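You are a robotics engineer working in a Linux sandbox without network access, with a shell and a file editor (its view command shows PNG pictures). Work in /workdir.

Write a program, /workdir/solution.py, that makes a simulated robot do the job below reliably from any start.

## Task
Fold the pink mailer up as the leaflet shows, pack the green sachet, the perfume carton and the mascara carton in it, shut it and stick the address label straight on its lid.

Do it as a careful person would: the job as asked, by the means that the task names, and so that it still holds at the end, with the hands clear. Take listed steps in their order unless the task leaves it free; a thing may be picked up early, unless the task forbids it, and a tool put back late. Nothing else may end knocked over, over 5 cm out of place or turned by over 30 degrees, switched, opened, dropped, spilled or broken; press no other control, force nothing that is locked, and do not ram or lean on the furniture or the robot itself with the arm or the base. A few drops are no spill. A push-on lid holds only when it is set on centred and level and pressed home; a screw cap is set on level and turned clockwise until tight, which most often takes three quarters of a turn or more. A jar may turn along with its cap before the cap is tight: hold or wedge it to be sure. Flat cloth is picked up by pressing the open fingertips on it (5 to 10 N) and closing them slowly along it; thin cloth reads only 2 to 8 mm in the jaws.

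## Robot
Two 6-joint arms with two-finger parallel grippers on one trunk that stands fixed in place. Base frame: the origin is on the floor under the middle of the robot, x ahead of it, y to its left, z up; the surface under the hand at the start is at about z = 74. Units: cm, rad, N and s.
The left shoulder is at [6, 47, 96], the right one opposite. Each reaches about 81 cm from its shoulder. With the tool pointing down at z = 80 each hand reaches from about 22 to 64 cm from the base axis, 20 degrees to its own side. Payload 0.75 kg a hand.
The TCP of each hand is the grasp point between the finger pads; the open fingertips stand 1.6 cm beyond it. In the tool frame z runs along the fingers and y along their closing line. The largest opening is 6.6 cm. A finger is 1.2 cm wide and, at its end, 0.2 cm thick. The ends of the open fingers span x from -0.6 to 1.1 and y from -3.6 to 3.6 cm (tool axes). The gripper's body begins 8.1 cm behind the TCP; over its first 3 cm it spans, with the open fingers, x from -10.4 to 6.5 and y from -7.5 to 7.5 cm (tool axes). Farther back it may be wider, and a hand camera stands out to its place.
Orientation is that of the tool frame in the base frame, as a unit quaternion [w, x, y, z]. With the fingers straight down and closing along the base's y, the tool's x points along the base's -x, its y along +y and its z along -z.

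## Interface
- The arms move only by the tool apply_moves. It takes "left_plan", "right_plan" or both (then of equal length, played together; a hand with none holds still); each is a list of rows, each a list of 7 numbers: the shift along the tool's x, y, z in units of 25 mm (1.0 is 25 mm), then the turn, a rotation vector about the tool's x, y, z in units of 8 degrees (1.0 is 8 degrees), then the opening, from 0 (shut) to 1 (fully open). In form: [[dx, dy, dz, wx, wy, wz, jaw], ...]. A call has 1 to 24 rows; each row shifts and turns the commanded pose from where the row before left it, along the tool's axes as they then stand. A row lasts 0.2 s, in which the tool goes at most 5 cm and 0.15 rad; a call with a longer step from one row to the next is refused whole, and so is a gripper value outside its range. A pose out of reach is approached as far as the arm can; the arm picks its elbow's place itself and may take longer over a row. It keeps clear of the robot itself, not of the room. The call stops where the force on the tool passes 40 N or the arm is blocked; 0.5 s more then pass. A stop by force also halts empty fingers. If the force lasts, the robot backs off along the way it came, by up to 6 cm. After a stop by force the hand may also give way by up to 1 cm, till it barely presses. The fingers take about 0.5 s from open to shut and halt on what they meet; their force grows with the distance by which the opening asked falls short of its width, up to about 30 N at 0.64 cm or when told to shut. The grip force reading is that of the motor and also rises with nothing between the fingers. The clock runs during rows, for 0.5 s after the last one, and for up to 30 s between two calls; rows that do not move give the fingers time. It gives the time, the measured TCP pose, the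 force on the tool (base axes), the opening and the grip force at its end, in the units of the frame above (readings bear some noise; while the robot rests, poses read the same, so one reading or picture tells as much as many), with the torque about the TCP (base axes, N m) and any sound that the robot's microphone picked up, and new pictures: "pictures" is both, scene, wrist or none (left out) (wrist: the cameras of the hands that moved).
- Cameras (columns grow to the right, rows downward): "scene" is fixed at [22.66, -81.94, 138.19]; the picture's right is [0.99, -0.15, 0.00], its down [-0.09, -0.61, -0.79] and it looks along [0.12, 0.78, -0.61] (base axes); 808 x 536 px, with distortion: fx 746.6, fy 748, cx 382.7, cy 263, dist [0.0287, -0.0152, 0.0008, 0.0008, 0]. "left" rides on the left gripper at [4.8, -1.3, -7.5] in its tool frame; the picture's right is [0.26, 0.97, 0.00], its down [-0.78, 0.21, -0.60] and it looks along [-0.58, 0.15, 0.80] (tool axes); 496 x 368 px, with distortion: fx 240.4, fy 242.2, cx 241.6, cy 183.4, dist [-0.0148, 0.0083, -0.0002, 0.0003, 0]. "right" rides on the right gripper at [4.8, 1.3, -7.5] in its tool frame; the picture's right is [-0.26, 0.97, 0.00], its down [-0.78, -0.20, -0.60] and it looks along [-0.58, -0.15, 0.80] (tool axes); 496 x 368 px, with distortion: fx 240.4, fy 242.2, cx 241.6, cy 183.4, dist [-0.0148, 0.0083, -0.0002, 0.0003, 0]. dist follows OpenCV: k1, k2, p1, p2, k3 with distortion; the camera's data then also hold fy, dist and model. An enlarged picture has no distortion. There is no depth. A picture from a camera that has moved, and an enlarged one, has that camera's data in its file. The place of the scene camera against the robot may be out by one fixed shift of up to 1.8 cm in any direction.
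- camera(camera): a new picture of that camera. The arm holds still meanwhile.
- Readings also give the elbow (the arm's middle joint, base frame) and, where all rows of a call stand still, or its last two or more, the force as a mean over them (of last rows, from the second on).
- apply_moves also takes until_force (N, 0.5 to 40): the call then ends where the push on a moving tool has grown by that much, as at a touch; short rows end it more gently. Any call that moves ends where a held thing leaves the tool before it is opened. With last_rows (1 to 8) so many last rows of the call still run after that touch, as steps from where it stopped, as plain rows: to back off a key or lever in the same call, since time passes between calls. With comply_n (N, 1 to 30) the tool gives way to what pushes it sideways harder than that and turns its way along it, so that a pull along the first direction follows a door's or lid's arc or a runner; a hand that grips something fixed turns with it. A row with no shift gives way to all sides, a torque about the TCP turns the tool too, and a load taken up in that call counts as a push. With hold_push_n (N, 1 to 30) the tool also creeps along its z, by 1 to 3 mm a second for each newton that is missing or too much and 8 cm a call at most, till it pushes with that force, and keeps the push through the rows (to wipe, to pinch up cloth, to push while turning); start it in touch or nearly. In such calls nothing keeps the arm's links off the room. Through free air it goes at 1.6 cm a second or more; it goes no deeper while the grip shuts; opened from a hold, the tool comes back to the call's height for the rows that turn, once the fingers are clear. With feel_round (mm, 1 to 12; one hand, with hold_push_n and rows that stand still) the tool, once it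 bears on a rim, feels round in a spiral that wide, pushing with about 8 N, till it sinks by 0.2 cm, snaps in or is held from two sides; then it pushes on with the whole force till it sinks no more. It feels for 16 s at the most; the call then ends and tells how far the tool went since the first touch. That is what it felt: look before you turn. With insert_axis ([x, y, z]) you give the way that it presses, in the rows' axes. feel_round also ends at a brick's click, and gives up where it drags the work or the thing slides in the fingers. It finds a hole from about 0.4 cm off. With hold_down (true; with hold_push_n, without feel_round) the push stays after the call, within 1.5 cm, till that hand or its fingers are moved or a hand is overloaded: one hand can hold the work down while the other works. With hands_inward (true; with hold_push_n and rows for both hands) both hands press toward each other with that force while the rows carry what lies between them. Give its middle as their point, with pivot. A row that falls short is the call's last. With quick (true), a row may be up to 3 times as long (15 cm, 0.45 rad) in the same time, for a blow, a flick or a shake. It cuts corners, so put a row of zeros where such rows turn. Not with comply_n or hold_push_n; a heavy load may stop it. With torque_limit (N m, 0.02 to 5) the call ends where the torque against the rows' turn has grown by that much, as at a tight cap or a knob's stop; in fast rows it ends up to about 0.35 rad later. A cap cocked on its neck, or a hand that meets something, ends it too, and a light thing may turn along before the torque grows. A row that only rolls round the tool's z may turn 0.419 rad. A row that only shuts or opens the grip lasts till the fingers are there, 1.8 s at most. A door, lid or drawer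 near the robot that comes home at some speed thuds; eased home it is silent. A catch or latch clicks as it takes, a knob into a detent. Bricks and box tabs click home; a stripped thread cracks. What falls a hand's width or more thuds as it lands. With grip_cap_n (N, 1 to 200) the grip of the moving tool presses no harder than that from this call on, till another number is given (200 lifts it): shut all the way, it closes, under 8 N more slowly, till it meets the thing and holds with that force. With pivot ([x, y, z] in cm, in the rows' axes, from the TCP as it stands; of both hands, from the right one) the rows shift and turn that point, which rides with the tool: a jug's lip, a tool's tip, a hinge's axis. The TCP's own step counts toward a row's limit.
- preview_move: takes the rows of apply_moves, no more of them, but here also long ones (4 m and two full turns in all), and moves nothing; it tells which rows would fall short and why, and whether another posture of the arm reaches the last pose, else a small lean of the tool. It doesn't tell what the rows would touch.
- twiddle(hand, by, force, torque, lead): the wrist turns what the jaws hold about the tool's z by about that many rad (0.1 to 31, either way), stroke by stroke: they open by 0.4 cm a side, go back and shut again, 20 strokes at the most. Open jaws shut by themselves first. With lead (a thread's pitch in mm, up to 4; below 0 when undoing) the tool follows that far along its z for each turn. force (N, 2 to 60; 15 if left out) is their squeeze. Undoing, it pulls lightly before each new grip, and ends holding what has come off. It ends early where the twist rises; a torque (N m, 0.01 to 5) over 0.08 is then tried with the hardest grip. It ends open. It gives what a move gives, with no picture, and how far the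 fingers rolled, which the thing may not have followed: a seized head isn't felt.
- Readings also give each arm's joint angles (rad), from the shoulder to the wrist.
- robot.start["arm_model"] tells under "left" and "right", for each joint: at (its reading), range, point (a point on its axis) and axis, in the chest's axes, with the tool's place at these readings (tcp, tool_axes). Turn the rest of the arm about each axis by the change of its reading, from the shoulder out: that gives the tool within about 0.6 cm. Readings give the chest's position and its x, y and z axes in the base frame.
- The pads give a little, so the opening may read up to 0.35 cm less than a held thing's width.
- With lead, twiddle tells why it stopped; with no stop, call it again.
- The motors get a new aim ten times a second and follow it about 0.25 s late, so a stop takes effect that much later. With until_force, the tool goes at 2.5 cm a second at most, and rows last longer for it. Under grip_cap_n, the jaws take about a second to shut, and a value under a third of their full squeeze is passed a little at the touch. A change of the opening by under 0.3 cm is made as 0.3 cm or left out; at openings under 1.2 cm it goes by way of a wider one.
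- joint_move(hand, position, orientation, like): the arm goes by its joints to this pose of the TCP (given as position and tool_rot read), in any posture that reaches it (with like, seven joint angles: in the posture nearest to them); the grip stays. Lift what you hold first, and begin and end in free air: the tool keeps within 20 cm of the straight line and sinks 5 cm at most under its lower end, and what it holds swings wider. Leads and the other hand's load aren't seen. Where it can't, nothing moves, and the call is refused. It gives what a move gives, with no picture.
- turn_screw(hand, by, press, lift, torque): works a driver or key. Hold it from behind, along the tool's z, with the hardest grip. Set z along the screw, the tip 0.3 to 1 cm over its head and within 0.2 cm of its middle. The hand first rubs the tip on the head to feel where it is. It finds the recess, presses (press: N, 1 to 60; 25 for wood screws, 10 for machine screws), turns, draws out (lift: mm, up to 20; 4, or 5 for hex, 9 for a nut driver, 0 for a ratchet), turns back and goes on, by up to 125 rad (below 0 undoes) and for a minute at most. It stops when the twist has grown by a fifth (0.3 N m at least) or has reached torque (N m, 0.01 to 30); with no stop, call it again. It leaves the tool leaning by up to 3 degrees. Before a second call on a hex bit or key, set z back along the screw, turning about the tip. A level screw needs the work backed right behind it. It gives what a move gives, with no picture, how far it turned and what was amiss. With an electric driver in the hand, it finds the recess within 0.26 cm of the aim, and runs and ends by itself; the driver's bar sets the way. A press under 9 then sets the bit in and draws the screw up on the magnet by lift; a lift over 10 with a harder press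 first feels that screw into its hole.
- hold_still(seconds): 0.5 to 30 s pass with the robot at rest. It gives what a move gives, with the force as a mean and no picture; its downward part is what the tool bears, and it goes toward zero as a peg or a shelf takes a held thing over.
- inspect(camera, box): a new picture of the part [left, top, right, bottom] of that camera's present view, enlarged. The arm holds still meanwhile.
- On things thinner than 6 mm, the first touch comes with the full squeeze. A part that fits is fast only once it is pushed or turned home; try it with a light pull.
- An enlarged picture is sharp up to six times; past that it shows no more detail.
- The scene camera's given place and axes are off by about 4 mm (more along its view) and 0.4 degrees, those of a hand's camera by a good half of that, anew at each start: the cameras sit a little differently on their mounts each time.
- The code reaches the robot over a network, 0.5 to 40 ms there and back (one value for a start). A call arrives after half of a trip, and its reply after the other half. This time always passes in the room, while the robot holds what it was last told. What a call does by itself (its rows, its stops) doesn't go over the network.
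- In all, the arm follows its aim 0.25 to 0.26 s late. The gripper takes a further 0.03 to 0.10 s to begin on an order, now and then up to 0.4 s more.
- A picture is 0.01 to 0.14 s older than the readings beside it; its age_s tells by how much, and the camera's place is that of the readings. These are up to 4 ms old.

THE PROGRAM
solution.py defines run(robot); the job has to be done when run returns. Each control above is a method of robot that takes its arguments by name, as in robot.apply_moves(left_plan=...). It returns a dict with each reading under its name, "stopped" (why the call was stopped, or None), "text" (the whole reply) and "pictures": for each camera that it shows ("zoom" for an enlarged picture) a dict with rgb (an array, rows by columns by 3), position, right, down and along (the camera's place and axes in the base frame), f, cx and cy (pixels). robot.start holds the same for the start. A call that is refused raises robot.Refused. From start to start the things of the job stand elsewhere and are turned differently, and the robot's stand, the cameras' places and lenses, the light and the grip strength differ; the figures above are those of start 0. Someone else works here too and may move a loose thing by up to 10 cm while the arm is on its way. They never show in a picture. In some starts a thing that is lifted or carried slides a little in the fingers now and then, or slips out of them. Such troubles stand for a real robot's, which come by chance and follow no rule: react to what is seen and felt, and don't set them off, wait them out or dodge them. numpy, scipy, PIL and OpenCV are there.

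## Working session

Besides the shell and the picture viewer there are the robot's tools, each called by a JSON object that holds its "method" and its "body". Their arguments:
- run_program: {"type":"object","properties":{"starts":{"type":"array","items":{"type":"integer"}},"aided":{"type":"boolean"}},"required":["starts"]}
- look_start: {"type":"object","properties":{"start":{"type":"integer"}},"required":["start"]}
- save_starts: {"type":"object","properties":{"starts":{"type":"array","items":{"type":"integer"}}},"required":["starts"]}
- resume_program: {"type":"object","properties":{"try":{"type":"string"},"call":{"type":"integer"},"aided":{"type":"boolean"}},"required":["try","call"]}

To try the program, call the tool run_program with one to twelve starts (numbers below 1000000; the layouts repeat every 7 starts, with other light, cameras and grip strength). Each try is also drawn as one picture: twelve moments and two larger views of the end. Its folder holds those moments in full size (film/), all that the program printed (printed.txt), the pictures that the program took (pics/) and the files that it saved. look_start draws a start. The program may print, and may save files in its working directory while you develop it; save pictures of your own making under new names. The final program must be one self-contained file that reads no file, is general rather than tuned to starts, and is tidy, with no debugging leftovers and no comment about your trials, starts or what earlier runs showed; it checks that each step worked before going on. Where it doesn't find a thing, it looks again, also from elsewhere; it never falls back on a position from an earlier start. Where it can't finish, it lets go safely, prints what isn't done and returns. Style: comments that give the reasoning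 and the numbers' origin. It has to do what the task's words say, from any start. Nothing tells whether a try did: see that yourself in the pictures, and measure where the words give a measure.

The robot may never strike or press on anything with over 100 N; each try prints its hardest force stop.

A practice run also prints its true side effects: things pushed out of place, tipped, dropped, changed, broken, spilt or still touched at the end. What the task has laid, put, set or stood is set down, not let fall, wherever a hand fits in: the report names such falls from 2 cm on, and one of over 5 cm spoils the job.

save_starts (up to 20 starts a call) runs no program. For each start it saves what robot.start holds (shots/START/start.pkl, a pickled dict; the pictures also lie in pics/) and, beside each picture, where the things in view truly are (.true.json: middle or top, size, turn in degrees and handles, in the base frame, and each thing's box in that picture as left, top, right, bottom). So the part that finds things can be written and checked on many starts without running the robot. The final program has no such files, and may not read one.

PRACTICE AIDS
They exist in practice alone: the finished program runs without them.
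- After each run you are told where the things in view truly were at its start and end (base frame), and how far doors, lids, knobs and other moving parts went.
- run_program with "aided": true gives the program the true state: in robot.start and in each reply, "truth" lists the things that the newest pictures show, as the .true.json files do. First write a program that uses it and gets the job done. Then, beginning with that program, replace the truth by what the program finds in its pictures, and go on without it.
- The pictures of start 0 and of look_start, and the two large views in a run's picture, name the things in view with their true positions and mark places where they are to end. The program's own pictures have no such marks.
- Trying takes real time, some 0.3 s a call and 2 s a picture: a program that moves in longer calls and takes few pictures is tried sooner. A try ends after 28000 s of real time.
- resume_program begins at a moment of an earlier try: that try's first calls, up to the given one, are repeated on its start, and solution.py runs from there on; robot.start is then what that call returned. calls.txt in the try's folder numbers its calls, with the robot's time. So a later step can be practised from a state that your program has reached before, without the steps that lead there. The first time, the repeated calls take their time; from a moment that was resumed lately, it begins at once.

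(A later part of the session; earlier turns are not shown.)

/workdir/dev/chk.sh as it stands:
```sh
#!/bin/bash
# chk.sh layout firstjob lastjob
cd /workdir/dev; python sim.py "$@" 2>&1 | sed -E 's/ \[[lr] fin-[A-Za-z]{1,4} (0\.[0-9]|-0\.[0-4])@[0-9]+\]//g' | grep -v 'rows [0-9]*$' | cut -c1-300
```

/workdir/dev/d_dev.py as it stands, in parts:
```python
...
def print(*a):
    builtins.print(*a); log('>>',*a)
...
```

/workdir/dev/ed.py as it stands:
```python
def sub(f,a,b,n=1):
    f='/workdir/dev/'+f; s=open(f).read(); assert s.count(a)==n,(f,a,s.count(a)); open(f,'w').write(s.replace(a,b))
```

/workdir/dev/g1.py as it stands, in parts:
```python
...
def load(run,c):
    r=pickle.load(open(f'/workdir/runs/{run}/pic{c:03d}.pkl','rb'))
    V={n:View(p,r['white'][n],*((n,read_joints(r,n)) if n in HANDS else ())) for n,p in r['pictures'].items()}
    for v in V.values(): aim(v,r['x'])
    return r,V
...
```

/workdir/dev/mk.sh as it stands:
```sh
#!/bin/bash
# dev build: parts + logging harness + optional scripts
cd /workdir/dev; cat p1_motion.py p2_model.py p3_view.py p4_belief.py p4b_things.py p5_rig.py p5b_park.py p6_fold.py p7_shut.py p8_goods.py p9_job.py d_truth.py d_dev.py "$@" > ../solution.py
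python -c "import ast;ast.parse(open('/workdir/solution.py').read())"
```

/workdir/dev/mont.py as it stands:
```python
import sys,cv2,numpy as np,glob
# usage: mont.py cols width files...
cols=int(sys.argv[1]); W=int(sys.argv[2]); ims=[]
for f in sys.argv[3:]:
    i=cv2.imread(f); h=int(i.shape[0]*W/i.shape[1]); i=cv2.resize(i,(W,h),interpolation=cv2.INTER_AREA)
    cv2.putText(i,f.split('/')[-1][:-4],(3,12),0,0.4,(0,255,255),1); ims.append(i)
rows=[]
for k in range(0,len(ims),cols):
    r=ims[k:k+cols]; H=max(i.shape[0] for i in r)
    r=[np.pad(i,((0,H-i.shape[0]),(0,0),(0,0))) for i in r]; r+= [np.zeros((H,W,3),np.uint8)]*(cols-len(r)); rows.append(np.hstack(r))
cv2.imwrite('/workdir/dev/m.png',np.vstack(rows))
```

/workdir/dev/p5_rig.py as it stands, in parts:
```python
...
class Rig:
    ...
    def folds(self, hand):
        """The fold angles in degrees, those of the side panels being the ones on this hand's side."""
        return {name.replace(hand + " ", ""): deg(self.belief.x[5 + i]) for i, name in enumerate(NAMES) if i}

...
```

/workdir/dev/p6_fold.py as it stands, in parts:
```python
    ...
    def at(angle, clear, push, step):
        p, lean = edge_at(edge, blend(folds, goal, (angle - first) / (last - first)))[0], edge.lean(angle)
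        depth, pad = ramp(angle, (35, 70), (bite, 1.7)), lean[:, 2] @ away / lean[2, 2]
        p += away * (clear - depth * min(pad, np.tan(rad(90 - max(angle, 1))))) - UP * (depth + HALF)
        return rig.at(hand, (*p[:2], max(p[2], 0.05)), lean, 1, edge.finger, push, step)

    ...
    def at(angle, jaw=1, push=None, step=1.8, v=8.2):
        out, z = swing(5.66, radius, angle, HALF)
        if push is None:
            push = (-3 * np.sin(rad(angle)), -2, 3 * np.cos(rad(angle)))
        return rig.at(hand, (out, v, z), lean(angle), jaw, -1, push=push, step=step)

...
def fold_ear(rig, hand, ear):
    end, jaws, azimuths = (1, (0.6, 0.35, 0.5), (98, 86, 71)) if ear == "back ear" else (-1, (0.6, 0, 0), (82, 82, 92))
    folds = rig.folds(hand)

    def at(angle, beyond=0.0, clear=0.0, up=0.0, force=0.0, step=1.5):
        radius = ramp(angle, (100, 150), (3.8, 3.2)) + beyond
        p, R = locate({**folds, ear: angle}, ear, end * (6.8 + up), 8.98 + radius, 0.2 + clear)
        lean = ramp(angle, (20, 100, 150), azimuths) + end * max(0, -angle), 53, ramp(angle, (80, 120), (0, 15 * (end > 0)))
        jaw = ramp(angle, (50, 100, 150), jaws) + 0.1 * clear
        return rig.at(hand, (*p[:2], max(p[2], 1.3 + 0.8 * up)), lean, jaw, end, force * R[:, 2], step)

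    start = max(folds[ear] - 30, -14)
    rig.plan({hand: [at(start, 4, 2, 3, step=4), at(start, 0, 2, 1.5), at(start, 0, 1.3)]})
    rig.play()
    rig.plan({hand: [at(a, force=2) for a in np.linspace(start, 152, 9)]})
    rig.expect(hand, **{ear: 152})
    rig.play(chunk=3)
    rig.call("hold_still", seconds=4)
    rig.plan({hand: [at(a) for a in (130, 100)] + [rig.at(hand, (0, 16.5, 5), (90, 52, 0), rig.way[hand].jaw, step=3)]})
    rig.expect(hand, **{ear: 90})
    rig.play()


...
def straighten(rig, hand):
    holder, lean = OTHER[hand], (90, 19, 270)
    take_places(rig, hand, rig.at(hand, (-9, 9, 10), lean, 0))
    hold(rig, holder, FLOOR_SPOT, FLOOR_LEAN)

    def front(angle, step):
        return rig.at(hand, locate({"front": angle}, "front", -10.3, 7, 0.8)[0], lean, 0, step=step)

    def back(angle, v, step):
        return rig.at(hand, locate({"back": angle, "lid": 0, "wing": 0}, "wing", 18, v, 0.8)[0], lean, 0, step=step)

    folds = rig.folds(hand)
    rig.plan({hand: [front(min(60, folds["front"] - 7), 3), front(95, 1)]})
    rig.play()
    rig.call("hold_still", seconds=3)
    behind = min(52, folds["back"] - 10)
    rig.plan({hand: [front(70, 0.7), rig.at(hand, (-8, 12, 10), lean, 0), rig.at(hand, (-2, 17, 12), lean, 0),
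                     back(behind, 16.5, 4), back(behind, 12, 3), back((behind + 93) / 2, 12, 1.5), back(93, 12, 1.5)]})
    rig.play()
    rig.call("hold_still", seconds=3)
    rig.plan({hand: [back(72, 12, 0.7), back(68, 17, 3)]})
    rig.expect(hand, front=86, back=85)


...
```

```bash
cd /workdir/dev && echo "STOP_AFTER=2" > _stop.py && ./mk.sh _stop.py && for l in 2 3; do ./chk.sh $l 2 2; done
```

```text
== 0 find the blank t 12
== 1 raise the front and back walls t 157
fold_ear:289<fold_ears rows 12 [l rail-Lw 0.3@11] [l brkt-Lw 0.3@11]
fold_ear:293<fold_ears rows 6 [l rail-Lw 0.6@0] [l brkt-Lw 0.7@0] [l fin-Lbe -0.6@0]
fold_ear:286<fold_ears rows 8 [l q46 0.0@7]
fold_ear:289<fold_ears rows 13 [l q46 0.1@0]
fold_ear:293<fold_ears rows 6 [l fin-Lfe -0.5@0]
fold_ear:293<fold_ears rows 6 [r fin-Rbe -0.5@0]
fold_ear:286<fold_ears rows 9 [r q46 0.0@4] [r cube-cartons 0.8@2]
fold_ear:289<fold_ears rows 13 [r q46 0.2@0]
fold_ear:293<fold_ears rows 6 [r fin-Rfe -0.5@0]
straighten:325<achieve rows 21 [r fin-Rw -0.7@16] [r rail-Flap 0.3@14]
park:31<withdraw rows 30 [r fin-Rw -0.6@0]
== 2 fold the ears in t 249
== 0 find the blank t 12
== 1 raise the front and back walls t 157
fold_ear:289<fold_ears rows 12 [l rail-Lw 0.3@11] [l brkt-Lw 0.3@11]
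fold_ear:293<fold_ears rows 6 [l rail-Lw 0.6@0] [l brkt-Lw 0.7@0] [l fin-Lbe -0.6@0]
fold_ear:286<fold_ears rows 8 [l q46 0.0@7]
fold_ear:289<fold_ears rows 13 [l q46 0.1@0]
fold_ear:293<fold_ears rows 6 [l fin-Lfe -0.5@0]
fold_ear:293<fold_ears rows 6 [r fin-Rbe -0.5@0]
fold_ear:286<fold_ears rows 9 [r q46 0.0@4] [r cube-cartons 0.8@2]
fold_ear:289<fold_ears rows 13 [r q46 0.2@0]
fold_ear:293<fold_ears rows 6 [r fin-Rfe -0.5@0]
straighten:325<achieve rows 21 [r fin-Rw -0.7@16] [r rail-Flap 0.3@14]
park:31<withdraw rows 30 [r fin-Rw -0.6@0]
== 2 fold the ears in t 249
```

```bash
cd /workdir/dev && python - <<'EOF'
from ed import sub
sub('p6_fold.py','at(start, 4, 2, 3, step=4)','at(start, 4, 2, 3.8, step=4)')
EOF
./mk.sh _stop.py && ./chk.sh 2 2 2 | grep -v 'fin-'
```

```text
== 0 find the blank t 12
== 1 raise the front and back walls t 157
fold_ear:289<fold_ears rows 12 [l rail-Lw 0.3@11] [l brkt-Lw 0.3@11]
fold_ear:286<fold_ears rows 9 [l q46 0.0@8]
fold_ear:289<fold_ears rows 13 [l q46 0.1@0]
fold_ear:286<fold_ears rows 10 [r q46 0.1@9]
fold_ear:289<fold_ears rows 13 [r q46 0.2@0]
== 2 fold the ears in t 250
```

{"method": "resume_program", "body": {"try": "069_start135", "call": 80, "aided": true}}

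```text
start 135: the program ran to its end; ended at 318 s after 33 calls; force stops 1, the hardest at 40 N; side effects: none; picture: runs/070_start135/film.png
truly, at the start (base frame, cm): pink mailer middle [37.0, -1.5, 74.1], turned -85.0 degrees; green sachet middle [46.6, -34.2, 78.4], turned -90.0 degrees; pink mailer inside top [37.4, -1.5, 74.3], turned -85.0 degrees; perfume carton middle [39.1, -34.2, 77.2], turned -87.0 degrees; mascara carton middle [31.6, -34.2, 77.2], turned -81.0 degrees; address label middle [38.8, 37.5, 81.5], turned -105.0 degrees; pink mailer left outer wall middle [35.8, 10.9, 74.1], turned to -0.0 degrees (shut 90.0, open 0.0); pink mailer front wall middle [28.2, -2.3, 74.1], turned to 0.0 degrees (shut 90.0, open 0.0); pink mailer left front ear middle [27.3, 9.2, 74.1], turned to -0.0 degrees (shut 90.0, open 0.0); pink mailer back wall middle [45.7, -0.7, 74.1], turned to -0.0 degrees (shut 90.0, open 0.0); pink mailer left wall top middle [35.5, 14.4, 74.1], turned to 0.0 degrees (shut 90.0, open 0.0); pink mailer left back ear middle [44.6, 10.7, 74.1], turned to 0.0 degrees (shut 90.0, open 0.0); pink mailer left inner wall middle [35.2, 17.8, 74.1], turned to 0.0 degrees (shut 90.0, open 0.0); pink mailer right outer wall middle [38.1, -14.0, 74.1], turned to -0.0 degrees (shut 90.0, open 0.0); pink mailer right inner wall middle [38.7, -20.9, 74.1], turned to 0.0 degrees (shut 90.0, open 0.0); sample block middle [38.6, -34.2, 75.2], turned -90.0 degrees
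truly, at the end (base frame, cm): pink mailer middle [38.1, 1.1, 74.1], turned -89.0 degrees; green sachet middle [46.6, -34.2, 78.4], turned -90.0 degrees; pink mailer inside top [38.5, 1.1, 74.3], turned -89.0 degrees; perfume carton middle [39.1, -34.2, 77.2], turned -87.0 degrees; mascara carton middle [31.6, -34.2, 77.2], turned -81.0 degrees; address label middle [38.8, 37.5, 81.5], turned -105.0 degrees; pink mailer left lid wing middle [44.9, 11.7, 85.9], turned to 11.9 degrees (shut 90.0, open 0.0); pink mailer right lid wing middle [45.8, -9.3, 85.8], turned to -1.0 degrees (shut 90.0, open 0.0); pink mailer left inner wall middle [37.8, 20.5, 74.2], turned to -0.1 degrees (shut 90.0, open 0.0); pink mailer right inner wall middle [38.4, -18.3, 74.2], turned to -0.2 degrees (shut 90.0, open 0.0); pink mailer left wall top middle [37.8, 17.1, 74.2], turned to 0.5 degrees (shut 90.0, open 0.0); pink mailer right wall top middle [38.3, -14.9, 74.2], turned to 0.5 degrees (shut 90.0, open 0.0); pink mailer left front ear middle [34.5, 9.7, 77.4], turned to 97.0 degrees (shut 90.0, open 0.0); label feeder middle [42.7, 36.4, 77.7], turned -105.0 degrees; pink mailer left back ear middle [41.6, 10.1, 77.5], turned to 90.6 degrees (shut 90.0, open 0.0); pink mailer left outer wall middle [37.9, 13.6, 74.2], turned to 0.2 degrees (shut 90.0, open 0.0)
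truly, parts that move: pink mailer left outer wall turns from 90 (shut) to 0 (open) degrees: -0 at the start, -0 to 0.6 on the way, 0.2 at the end; pink mailer front wall turns from 90 (shut) to 0 (open) degrees: 0 at the start, 0 to 144.6 on the way, 84.6 at the end; pink mailer left front ear turns from 90 (shut) to 0 (open) degrees: -0 at the start, -22.2 to 167.6 on the way, 97 at the end; pink mailer back wall turns from 90 (shut) to 0 (open) degrees: -0 at the start, -0.1 to 148.5 on the way, 90.4 at the end; pink mailer left wall top turns from 90 (shut) to 0 (open) degrees: 0 at the start, 0 to 0.7 on the way, 0.5 at the end; pink mailer left back ear turns from 90 (shut) to 0 (open) degrees: 0 at the start, -28.2 to 158.1 on the way, 90.6 at the end; pink mailer left inner wall turns from 90 (shut) to 0 (open) degrees: 0 at the start, -0.1 to 0 on the way, -0.1 at the end; pink mailer right outer wall turns from 90 (shut) to 0 (open) degrees: -0 at the start, -0 to 0.5 on the way, 0.1 at the end
resume 0.09 job2
done: fold the ears in 113 318
```

```bash
cd /workdir/runs; cut -c1-220 070_start135/log.txt | head -50
```

```text
>> resume 0.09 job2
81 231 fold_ears<achieve l -0.4 16.6 5.7 F -3 3 3 w5.3/0; r -1.2 3.0 2.9 F 0 -1 2 w0.0/25; B=62 | 38.0 0.8 -0.7
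   LOOK 0.4s pose err 0.5 0.4 0.2 |  | unseen []
82 235 fold_ear<fold_ears l 5.6 12.8 0.7 F 3 -1 2 w4.7/0; r -1.3 3.2 0.2 F -5 5 19 w0.0/25;  | 38.0 0.8 -0.7
83 236 fold_ear<fold_ears l 3.3 12.6 0.9 F 7 -2 -5 w4.0/1; B=74 Lbe=18 | 38.0 0.8 -0.7
84 238 fold_ear<fold_ears l 0.7 10.0 2.7 F 5 -1 -4 w3.3/0; B=75 Lbe=82 | 38.0 0.8 -0.7
85 239 fold_ear<fold_ears l 1.2 7.2 2.7 F 4 -1 -5 w2.6/0; Lbe=118 | 38.0 0.8 -0.7
86 240 fold_ear<fold_ears l 2.9 5.2 2.0 F -5 4 4 w3.3/0; F=69 B=69 Lfe=111 Lbe=154 | 38.0 0.8 -0.7
88 246 fold_ear<fold_ears l -0.5 16.2 4.7 F 5 -2 -4 w3.3/0; Lfe=97 Lbe=91 | 38.0 0.8 -0.7
89 252 park<withdraw l -2.4 22.9 16.5 F 7 -3 -0 w6.6/0; r -2.0 23.2 17.5 F 0 -1 -2 w6.6/0;  | 38.0 0.7 -0.7
   LOOK 0.8s pose err 0.5 0.4 0.3 |  | unseen []
== mark job2 call 89 t 251.5
90 256 fold_ears<achieve l -1.7 2.5 2.4 F -0 1 2 w0.0/24; r 0.1 17.0 6.5 F -3 3 3 w5.4/0;  | 38.0 0.7 -0.7
   LOOK 0.4s pose err 0.4 0.4 0.2 |  | unseen []
91 261 fold_ear<fold_ears l -1.6 2.5 0.2 F -2 3 25 w0.0/24; r 6.0 13.3 1.5 F 1 0 2 w4.7/0;  | 38.1 0.7 -0.7
92 262 fold_ear<fold_ears r 3.6 13.0 1.5 F 6 -2 -4 w4.0/1; B=79 Rbe=15 | 38.1 0.7 -0.8
93 264 fold_ear<fold_ears r 0.8 10.3 2.8 F 5 -2 -4 w3.3/0; B=80 Rbe=79 | 38.1 0.7 -0.8
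94 265 fold_ear<fold_ears r 1.6 7.5 3.1 F -2 3 -1 w2.6/0; B=74 Rbe=116 | 38.1 0.7 -0.8
95 266 fold_ear<fold_ears r 3.1 5.5 2.6 F -4 4 4 w3.4/0; B=65 Rbe=149 | 38.1 0.7 -0.8
97 272 fold_ear<fold_ears r -0.0 16.6 5.3 F 4 -2 -4 w3.3/0; Rbe=86 | 38.1 0.7 -0.8
98 275 fold_ear<fold_ears r -5.9 13.1 1.7 F -3 2 3 w5.0/0;  | 38.1 0.7 -0.7
99 276 fold_ear<fold_ears r -3.8 13.1 1.9 F -4 2 3 w4.0/0; F=81 Rfe=7 | 38.1 0.7 -0.7
100 277 fold_ear<fold_ears r -1.4 12.0 2.5 F -5 4 1 w4.0/0; F=86 Rfe=48 | 38.1 0.7 -0.7
101 278 fold_ear<fold_ears r -2.1 9.1 3.0 F -3 4 3 w0.8/0; F=81 Rfe=99 | 38.0 0.7 -1.2
102 280 fold_ear<fold_ears r -3.5 6.8 2.7 F -3 4 3 w0.0/26; F=76 Rfe=137 | 38.0 0.7 -1.2
103 280 fold_ear<fold_ears r -4.5 6.2 2.2 F -3 4 3 w0.0/25; F=74 Rfe=157 | 38.0 0.7 -1.2
105 287 fold_ear<fold_ears r -0.0 16.6 5.5 F -1 1 -3 w0.0/26; Rfe=91 | 38.0 0.7 -1.3
106 292 park<withdraw l -2.4 22.8 16.7 F -0 0 -3 w6.6/0; r -2.2 23.4 17.3 F 5 -2 -0 w6.6/0;  | 37.9 0.8 -1.1
   LOOK 1.1s pose err 0.4 0.4 0.2 |  | unseen []
== mark job2 call 106 t 291.5
107 298 straighten<achieve l -1.5 2.6 0.1 F -3 4 26 w0.0/24; r -8.7 7.7 6.3 F -2 2 1 w0.0/25;  | 37.9 0.8 -1.1
108 299 straighten<achieve r -6.3 7.2 5.1 F -4 4 1 w0.0/25; F=91 | 37.9 0.8 -1.1
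110 308 straighten<achieve r 6.6 13.6 11.6 F 9 0 -4 w0.0/25; F=85 B=90 Rw=14 | 38.1 0.9 -0.1
112 317 park<withdraw l -2.2 19.7 14.8 F 1 -1 -4 w3.3/0; r -2.1 23.5 17.2 F 6 -4 -1 w6.6/0; Rw=-1 | 38.1 1.1 0.9
113 318 park<withdraw l -2.4 22.9 16.8 F 0 -1 -4 w6.6/0;  | 38.1 1.1 0.9
   LOOK 0.7s pose err 0.5 0.3 0.4 | B 81/90? | unseen []
== mark job2 call 113 t 318.5
== mark done fold the ears in call 113 t 318.5
>> done: fold the ears in 113 318
```

```bash
cd /workdir/dev && python - <<'EOF'
from ed import sub
sub('p6_fold.py','"wing", 18, v, 0.8)[0]','"wing", 19.3, v, 0.8)[0]')
sub('p6_fold.py','behind = min(52, folds["back"] - 10)','behind = min(52, folds["back"] - 14)')
sub('p6_fold.py','back((behind + 93) / 2, 12, 1.5), back(93, 12, 1.5)','back((behind + 95) / 2, 12, 1.5), back(95, 12, 1.5)')
EOF
./chk.sh 2 2 2 | grep -A1 straighten; ls ../runs/069_start136 | head -20; ls ../runs/069_start136/film
```

```text
calls.txt
film
film.png
hist3.pkl
log.txt
pic001.pkl
pic002.pkl
pic004.pkl
pic006.pkl
pic008.pkl
pic009.pkl
pic014.pkl
pic015.pkl
pic017.pkl
pic018.pkl
pic023.pkl
pic024.pkl
pic026.pkl
pic038.pkl
pic040.pkl
00_0s.png
01_70s.png
02_153s.png
03_302s.png
04_445s.png
05_510s.png
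06_528s.png
07_546s.png
08_576s.png
09_633s.png
10_665s.png
11_712s.png
```

View /workdir/runs/069_start136/film.png

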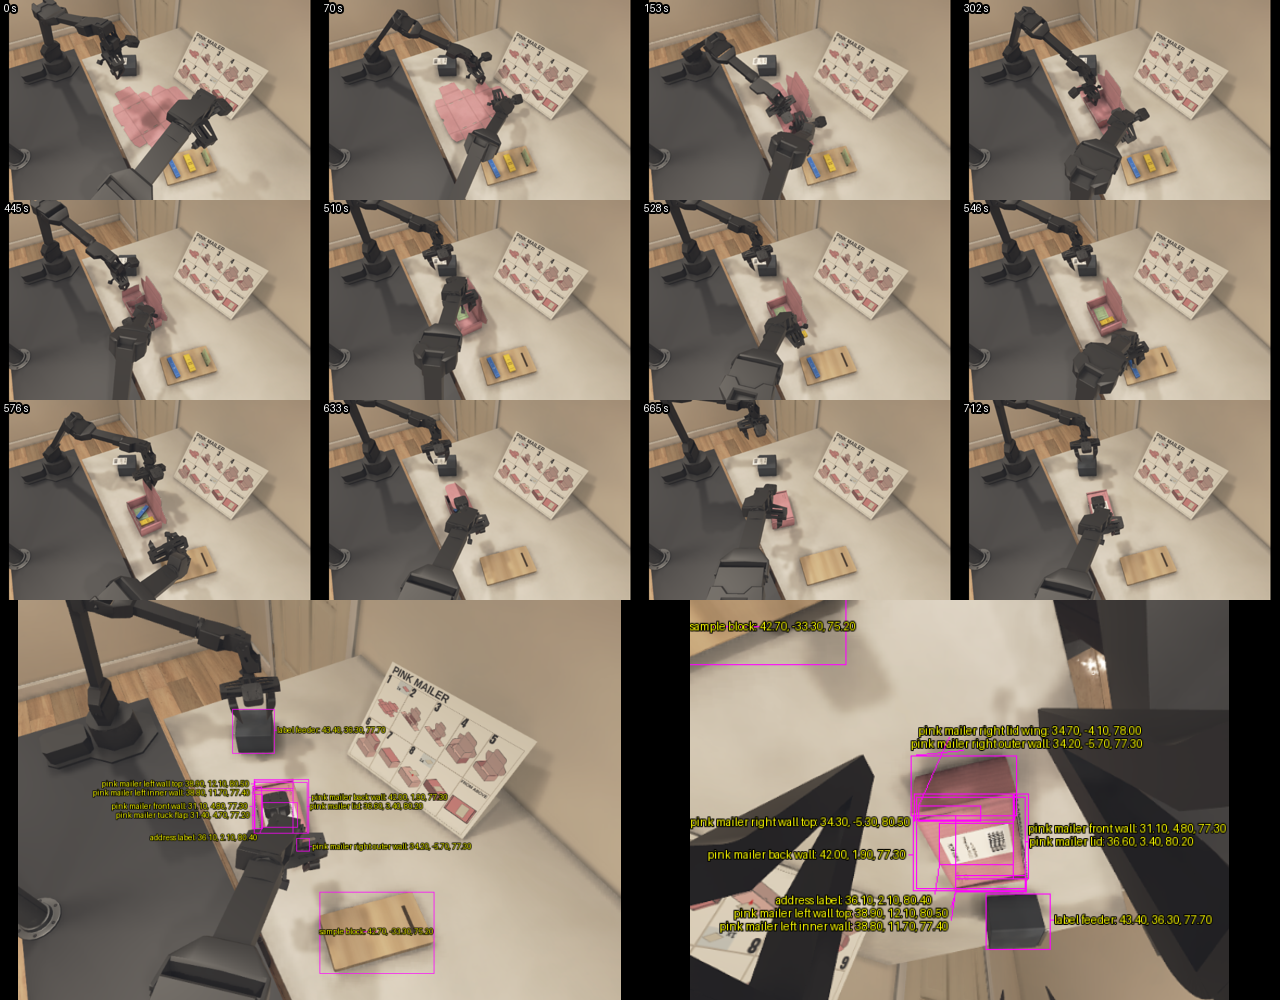

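```bash
cd /workdir && ls; ls runs | head -20; find runs -name '*zoom*.png' | head; ls dev/*.png
```

```text
dev
pics
runs
shots
solution.py
start0
002_start3
003_start0
004_start3
005_start3
006_start2
007_start4
008_start2
009_start2
010_start2
011_start2
012_start2
013_start2
014_start2
015_start2
016_start2
016_start6
017_start2
017_start9
018_start2
019_start2
runs/004_start3/pics/011_zoom.png
runs/004_start3/pics/021_zoom.png
runs/004_start3/pics/008_zoom.png
runs/004_start3/pics/005_zoom.png
runs/004_start3/pics/012_zoom.png
runs/004_start3/pics/007_zoom.png
runs/004_start3/pics/009_zoom.png
runs/004_start3/pics/006_zoom.png
runs/004_start3/pics/024_zoom.png
runs/004_start3/pics/010_zoom.png
dev/m.png
dev/m1.png
dev/m2.png
dev/rect.png
```

```bash
cd /workdir/dev && find ../runs/00[234]* -name '*zoom*.png' | sort | head -30; python mont.py 5 300 $(find ../runs/00[23]* -name '*zoom*.png' | sort | head -15)
```

```text
../runs/002_start3/pics/001_zoom.png
../runs/002_start3/pics/002_zoom.png
../runs/002_start3/pics/003_zoom.png
../runs/002_start3/pics/004_zoom.png
../runs/002_start3/pics/005_zoom.png
../runs/002_start3/pics/006_zoom.png
../runs/003_start0/pics/010_zoom.png
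../runs/003_start0/pics/011_zoom.png
../runs/003_start0/pics/012_zoom.png
../runs/003_start0/pics/013_zoom.png
../runs/003_start0/pics/014_zoom.png
../runs/003_start0/pics/015_zoom.png
../runs/003_start0/pics/038_zoom.png
../runs/003_start0/pics/040_zoom.png
../runs/003_start0/pics/042_zoom.png
../runs/004_start3/pics/005_zoom.png
../runs/004_start3/pics/006_zoom.png
../runs/004_start3/pics/007_zoom.png
../runs/004_start3/pics/008_zoom.png
../runs/004_start3/pics/009_zoom.png
../runs/004_start3/pics/010_zoom.png
../runs/004_start3/pics/011_zoom.png
../runs/004_start3/pics/012_zoom.png
../runs/004_start3/pics/013_zoom.png
../runs/004_start3/pics/017_zoom.png
../runs/004_start3/pics/019_zoom.png
../runs/004_start3/pics/021_zoom.png
../runs/004_start3/pics/024_zoom.png
../runs/004_start3/pics/026_zoom.png
../runs/004_start3/pics/028_zoom.png
```

View /workdir/dev/m.png

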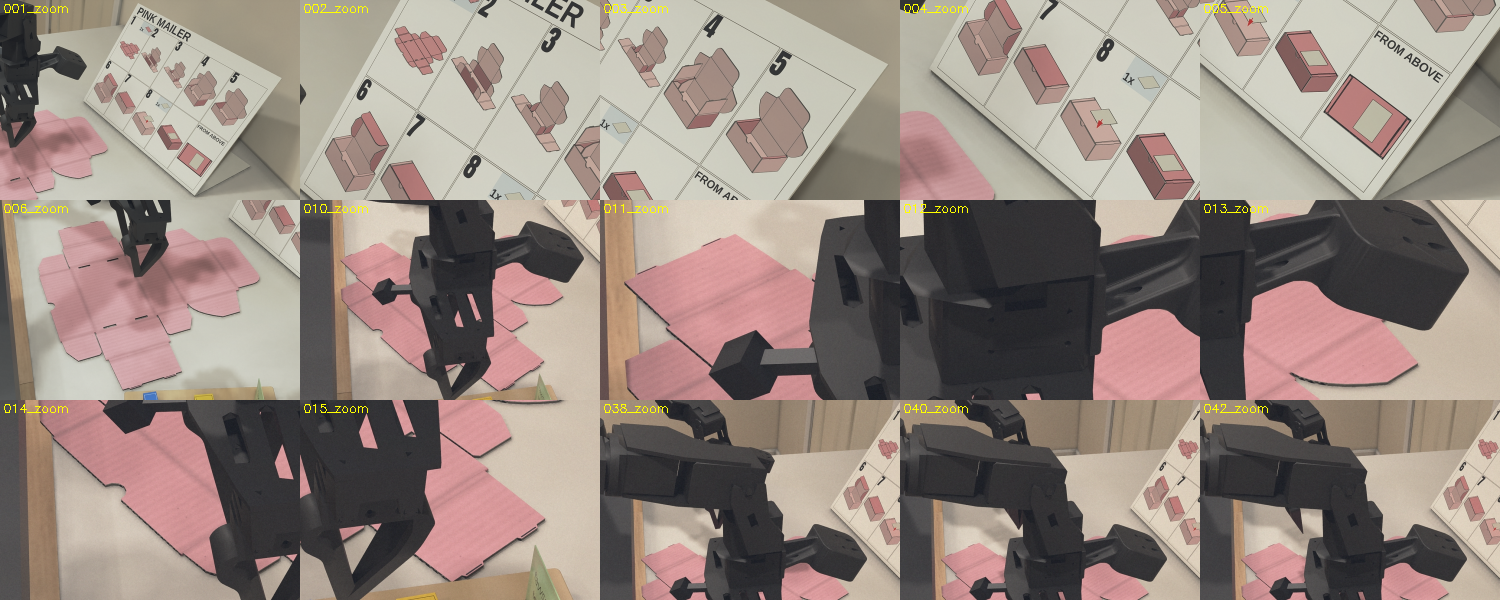

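```bash
cd /workdir/dev && cat > _lf.py <<'EOF'
import pickle,glob,json,numpy as np,cv2
rows=[]
for lay in range(7):
    best=None
    for f in sorted(glob.glob(f'/workdir/shots/{lay}/pics/*scene*.true.json')):
        d=json.load(open(f)); d=d if isinstance(d,list) else d['things']
        for t in d:
            if 'leaflet' in t['name']: best=(f,t)
    im=cv2.imread(sorted(glob.glob(f'/workdir/shots/{lay}/pics/*scene.png'))[0])
    print(lay,best and {k:v for k,v in best[1].items() if k in('box','centre')})
    rows.append(cv2.resize(im,(500,332),interpolation=cv2.INTER_AREA))
rows.append(rows[0]*0)
cv2.imwrite('m.png',np.vstack([np.hstack(rows[:4]),np.hstack(rows[4:])]))
EOF
python _lf.py
```

```text
0 None
1 None
2 None
3 None
4 None
5 None
6 None
```

View /workdir/dev/m.png

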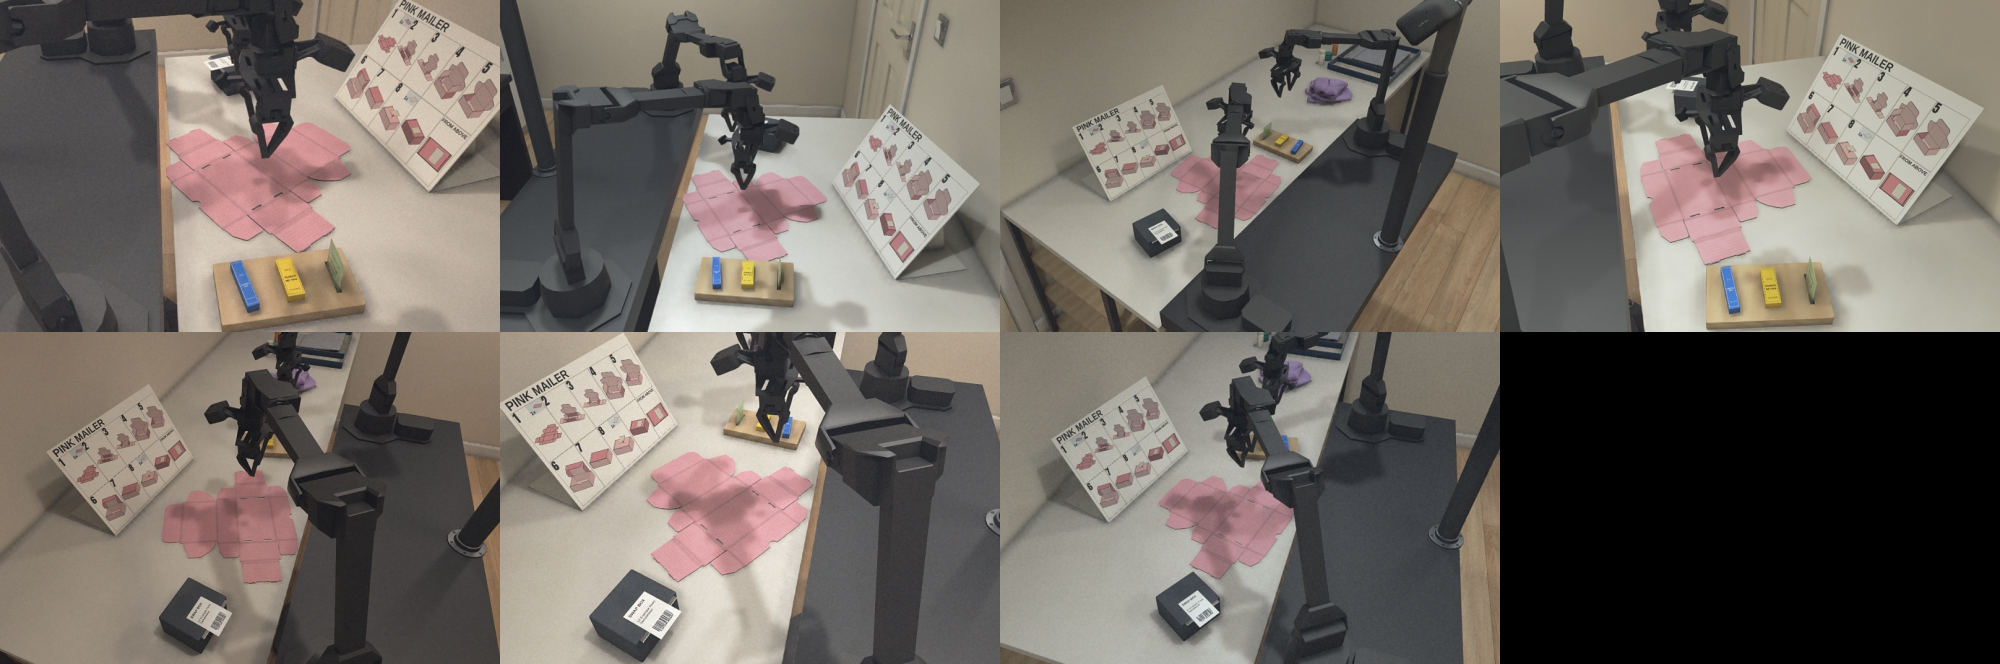

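```bash
cd /workdir/dev && cat > _lf.py <<'EOF'
import glob,numpy as np,cv2
C=[(434,153),(399,246),(177,142),(397,189),(178,117),(157,83),(172,112)]
rows=[]
for lay,(x,y) in enumerate(C):
    im=cv2.imread(sorted(glob.glob(f'/workdir/shots/{lay}/pics/*scene.png'))[0]); s=im.shape[1]/500; sy=im.shape[0]/332
    x,y=int(x*s),int(y*sy); r=int(24*s)
    rows.append(cv2.resize(im[y-r:y+r,x-r:x+r],(260,260),interpolation=cv2.INTER_CUBIC))
rows.append(rows[0]*0)
cv2.imwrite('m.png',np.vstack([np.hstack(rows[:4]),np.hstack(rows[4:])]))
EOF
python _lf.py
```

```text
(no output)
```

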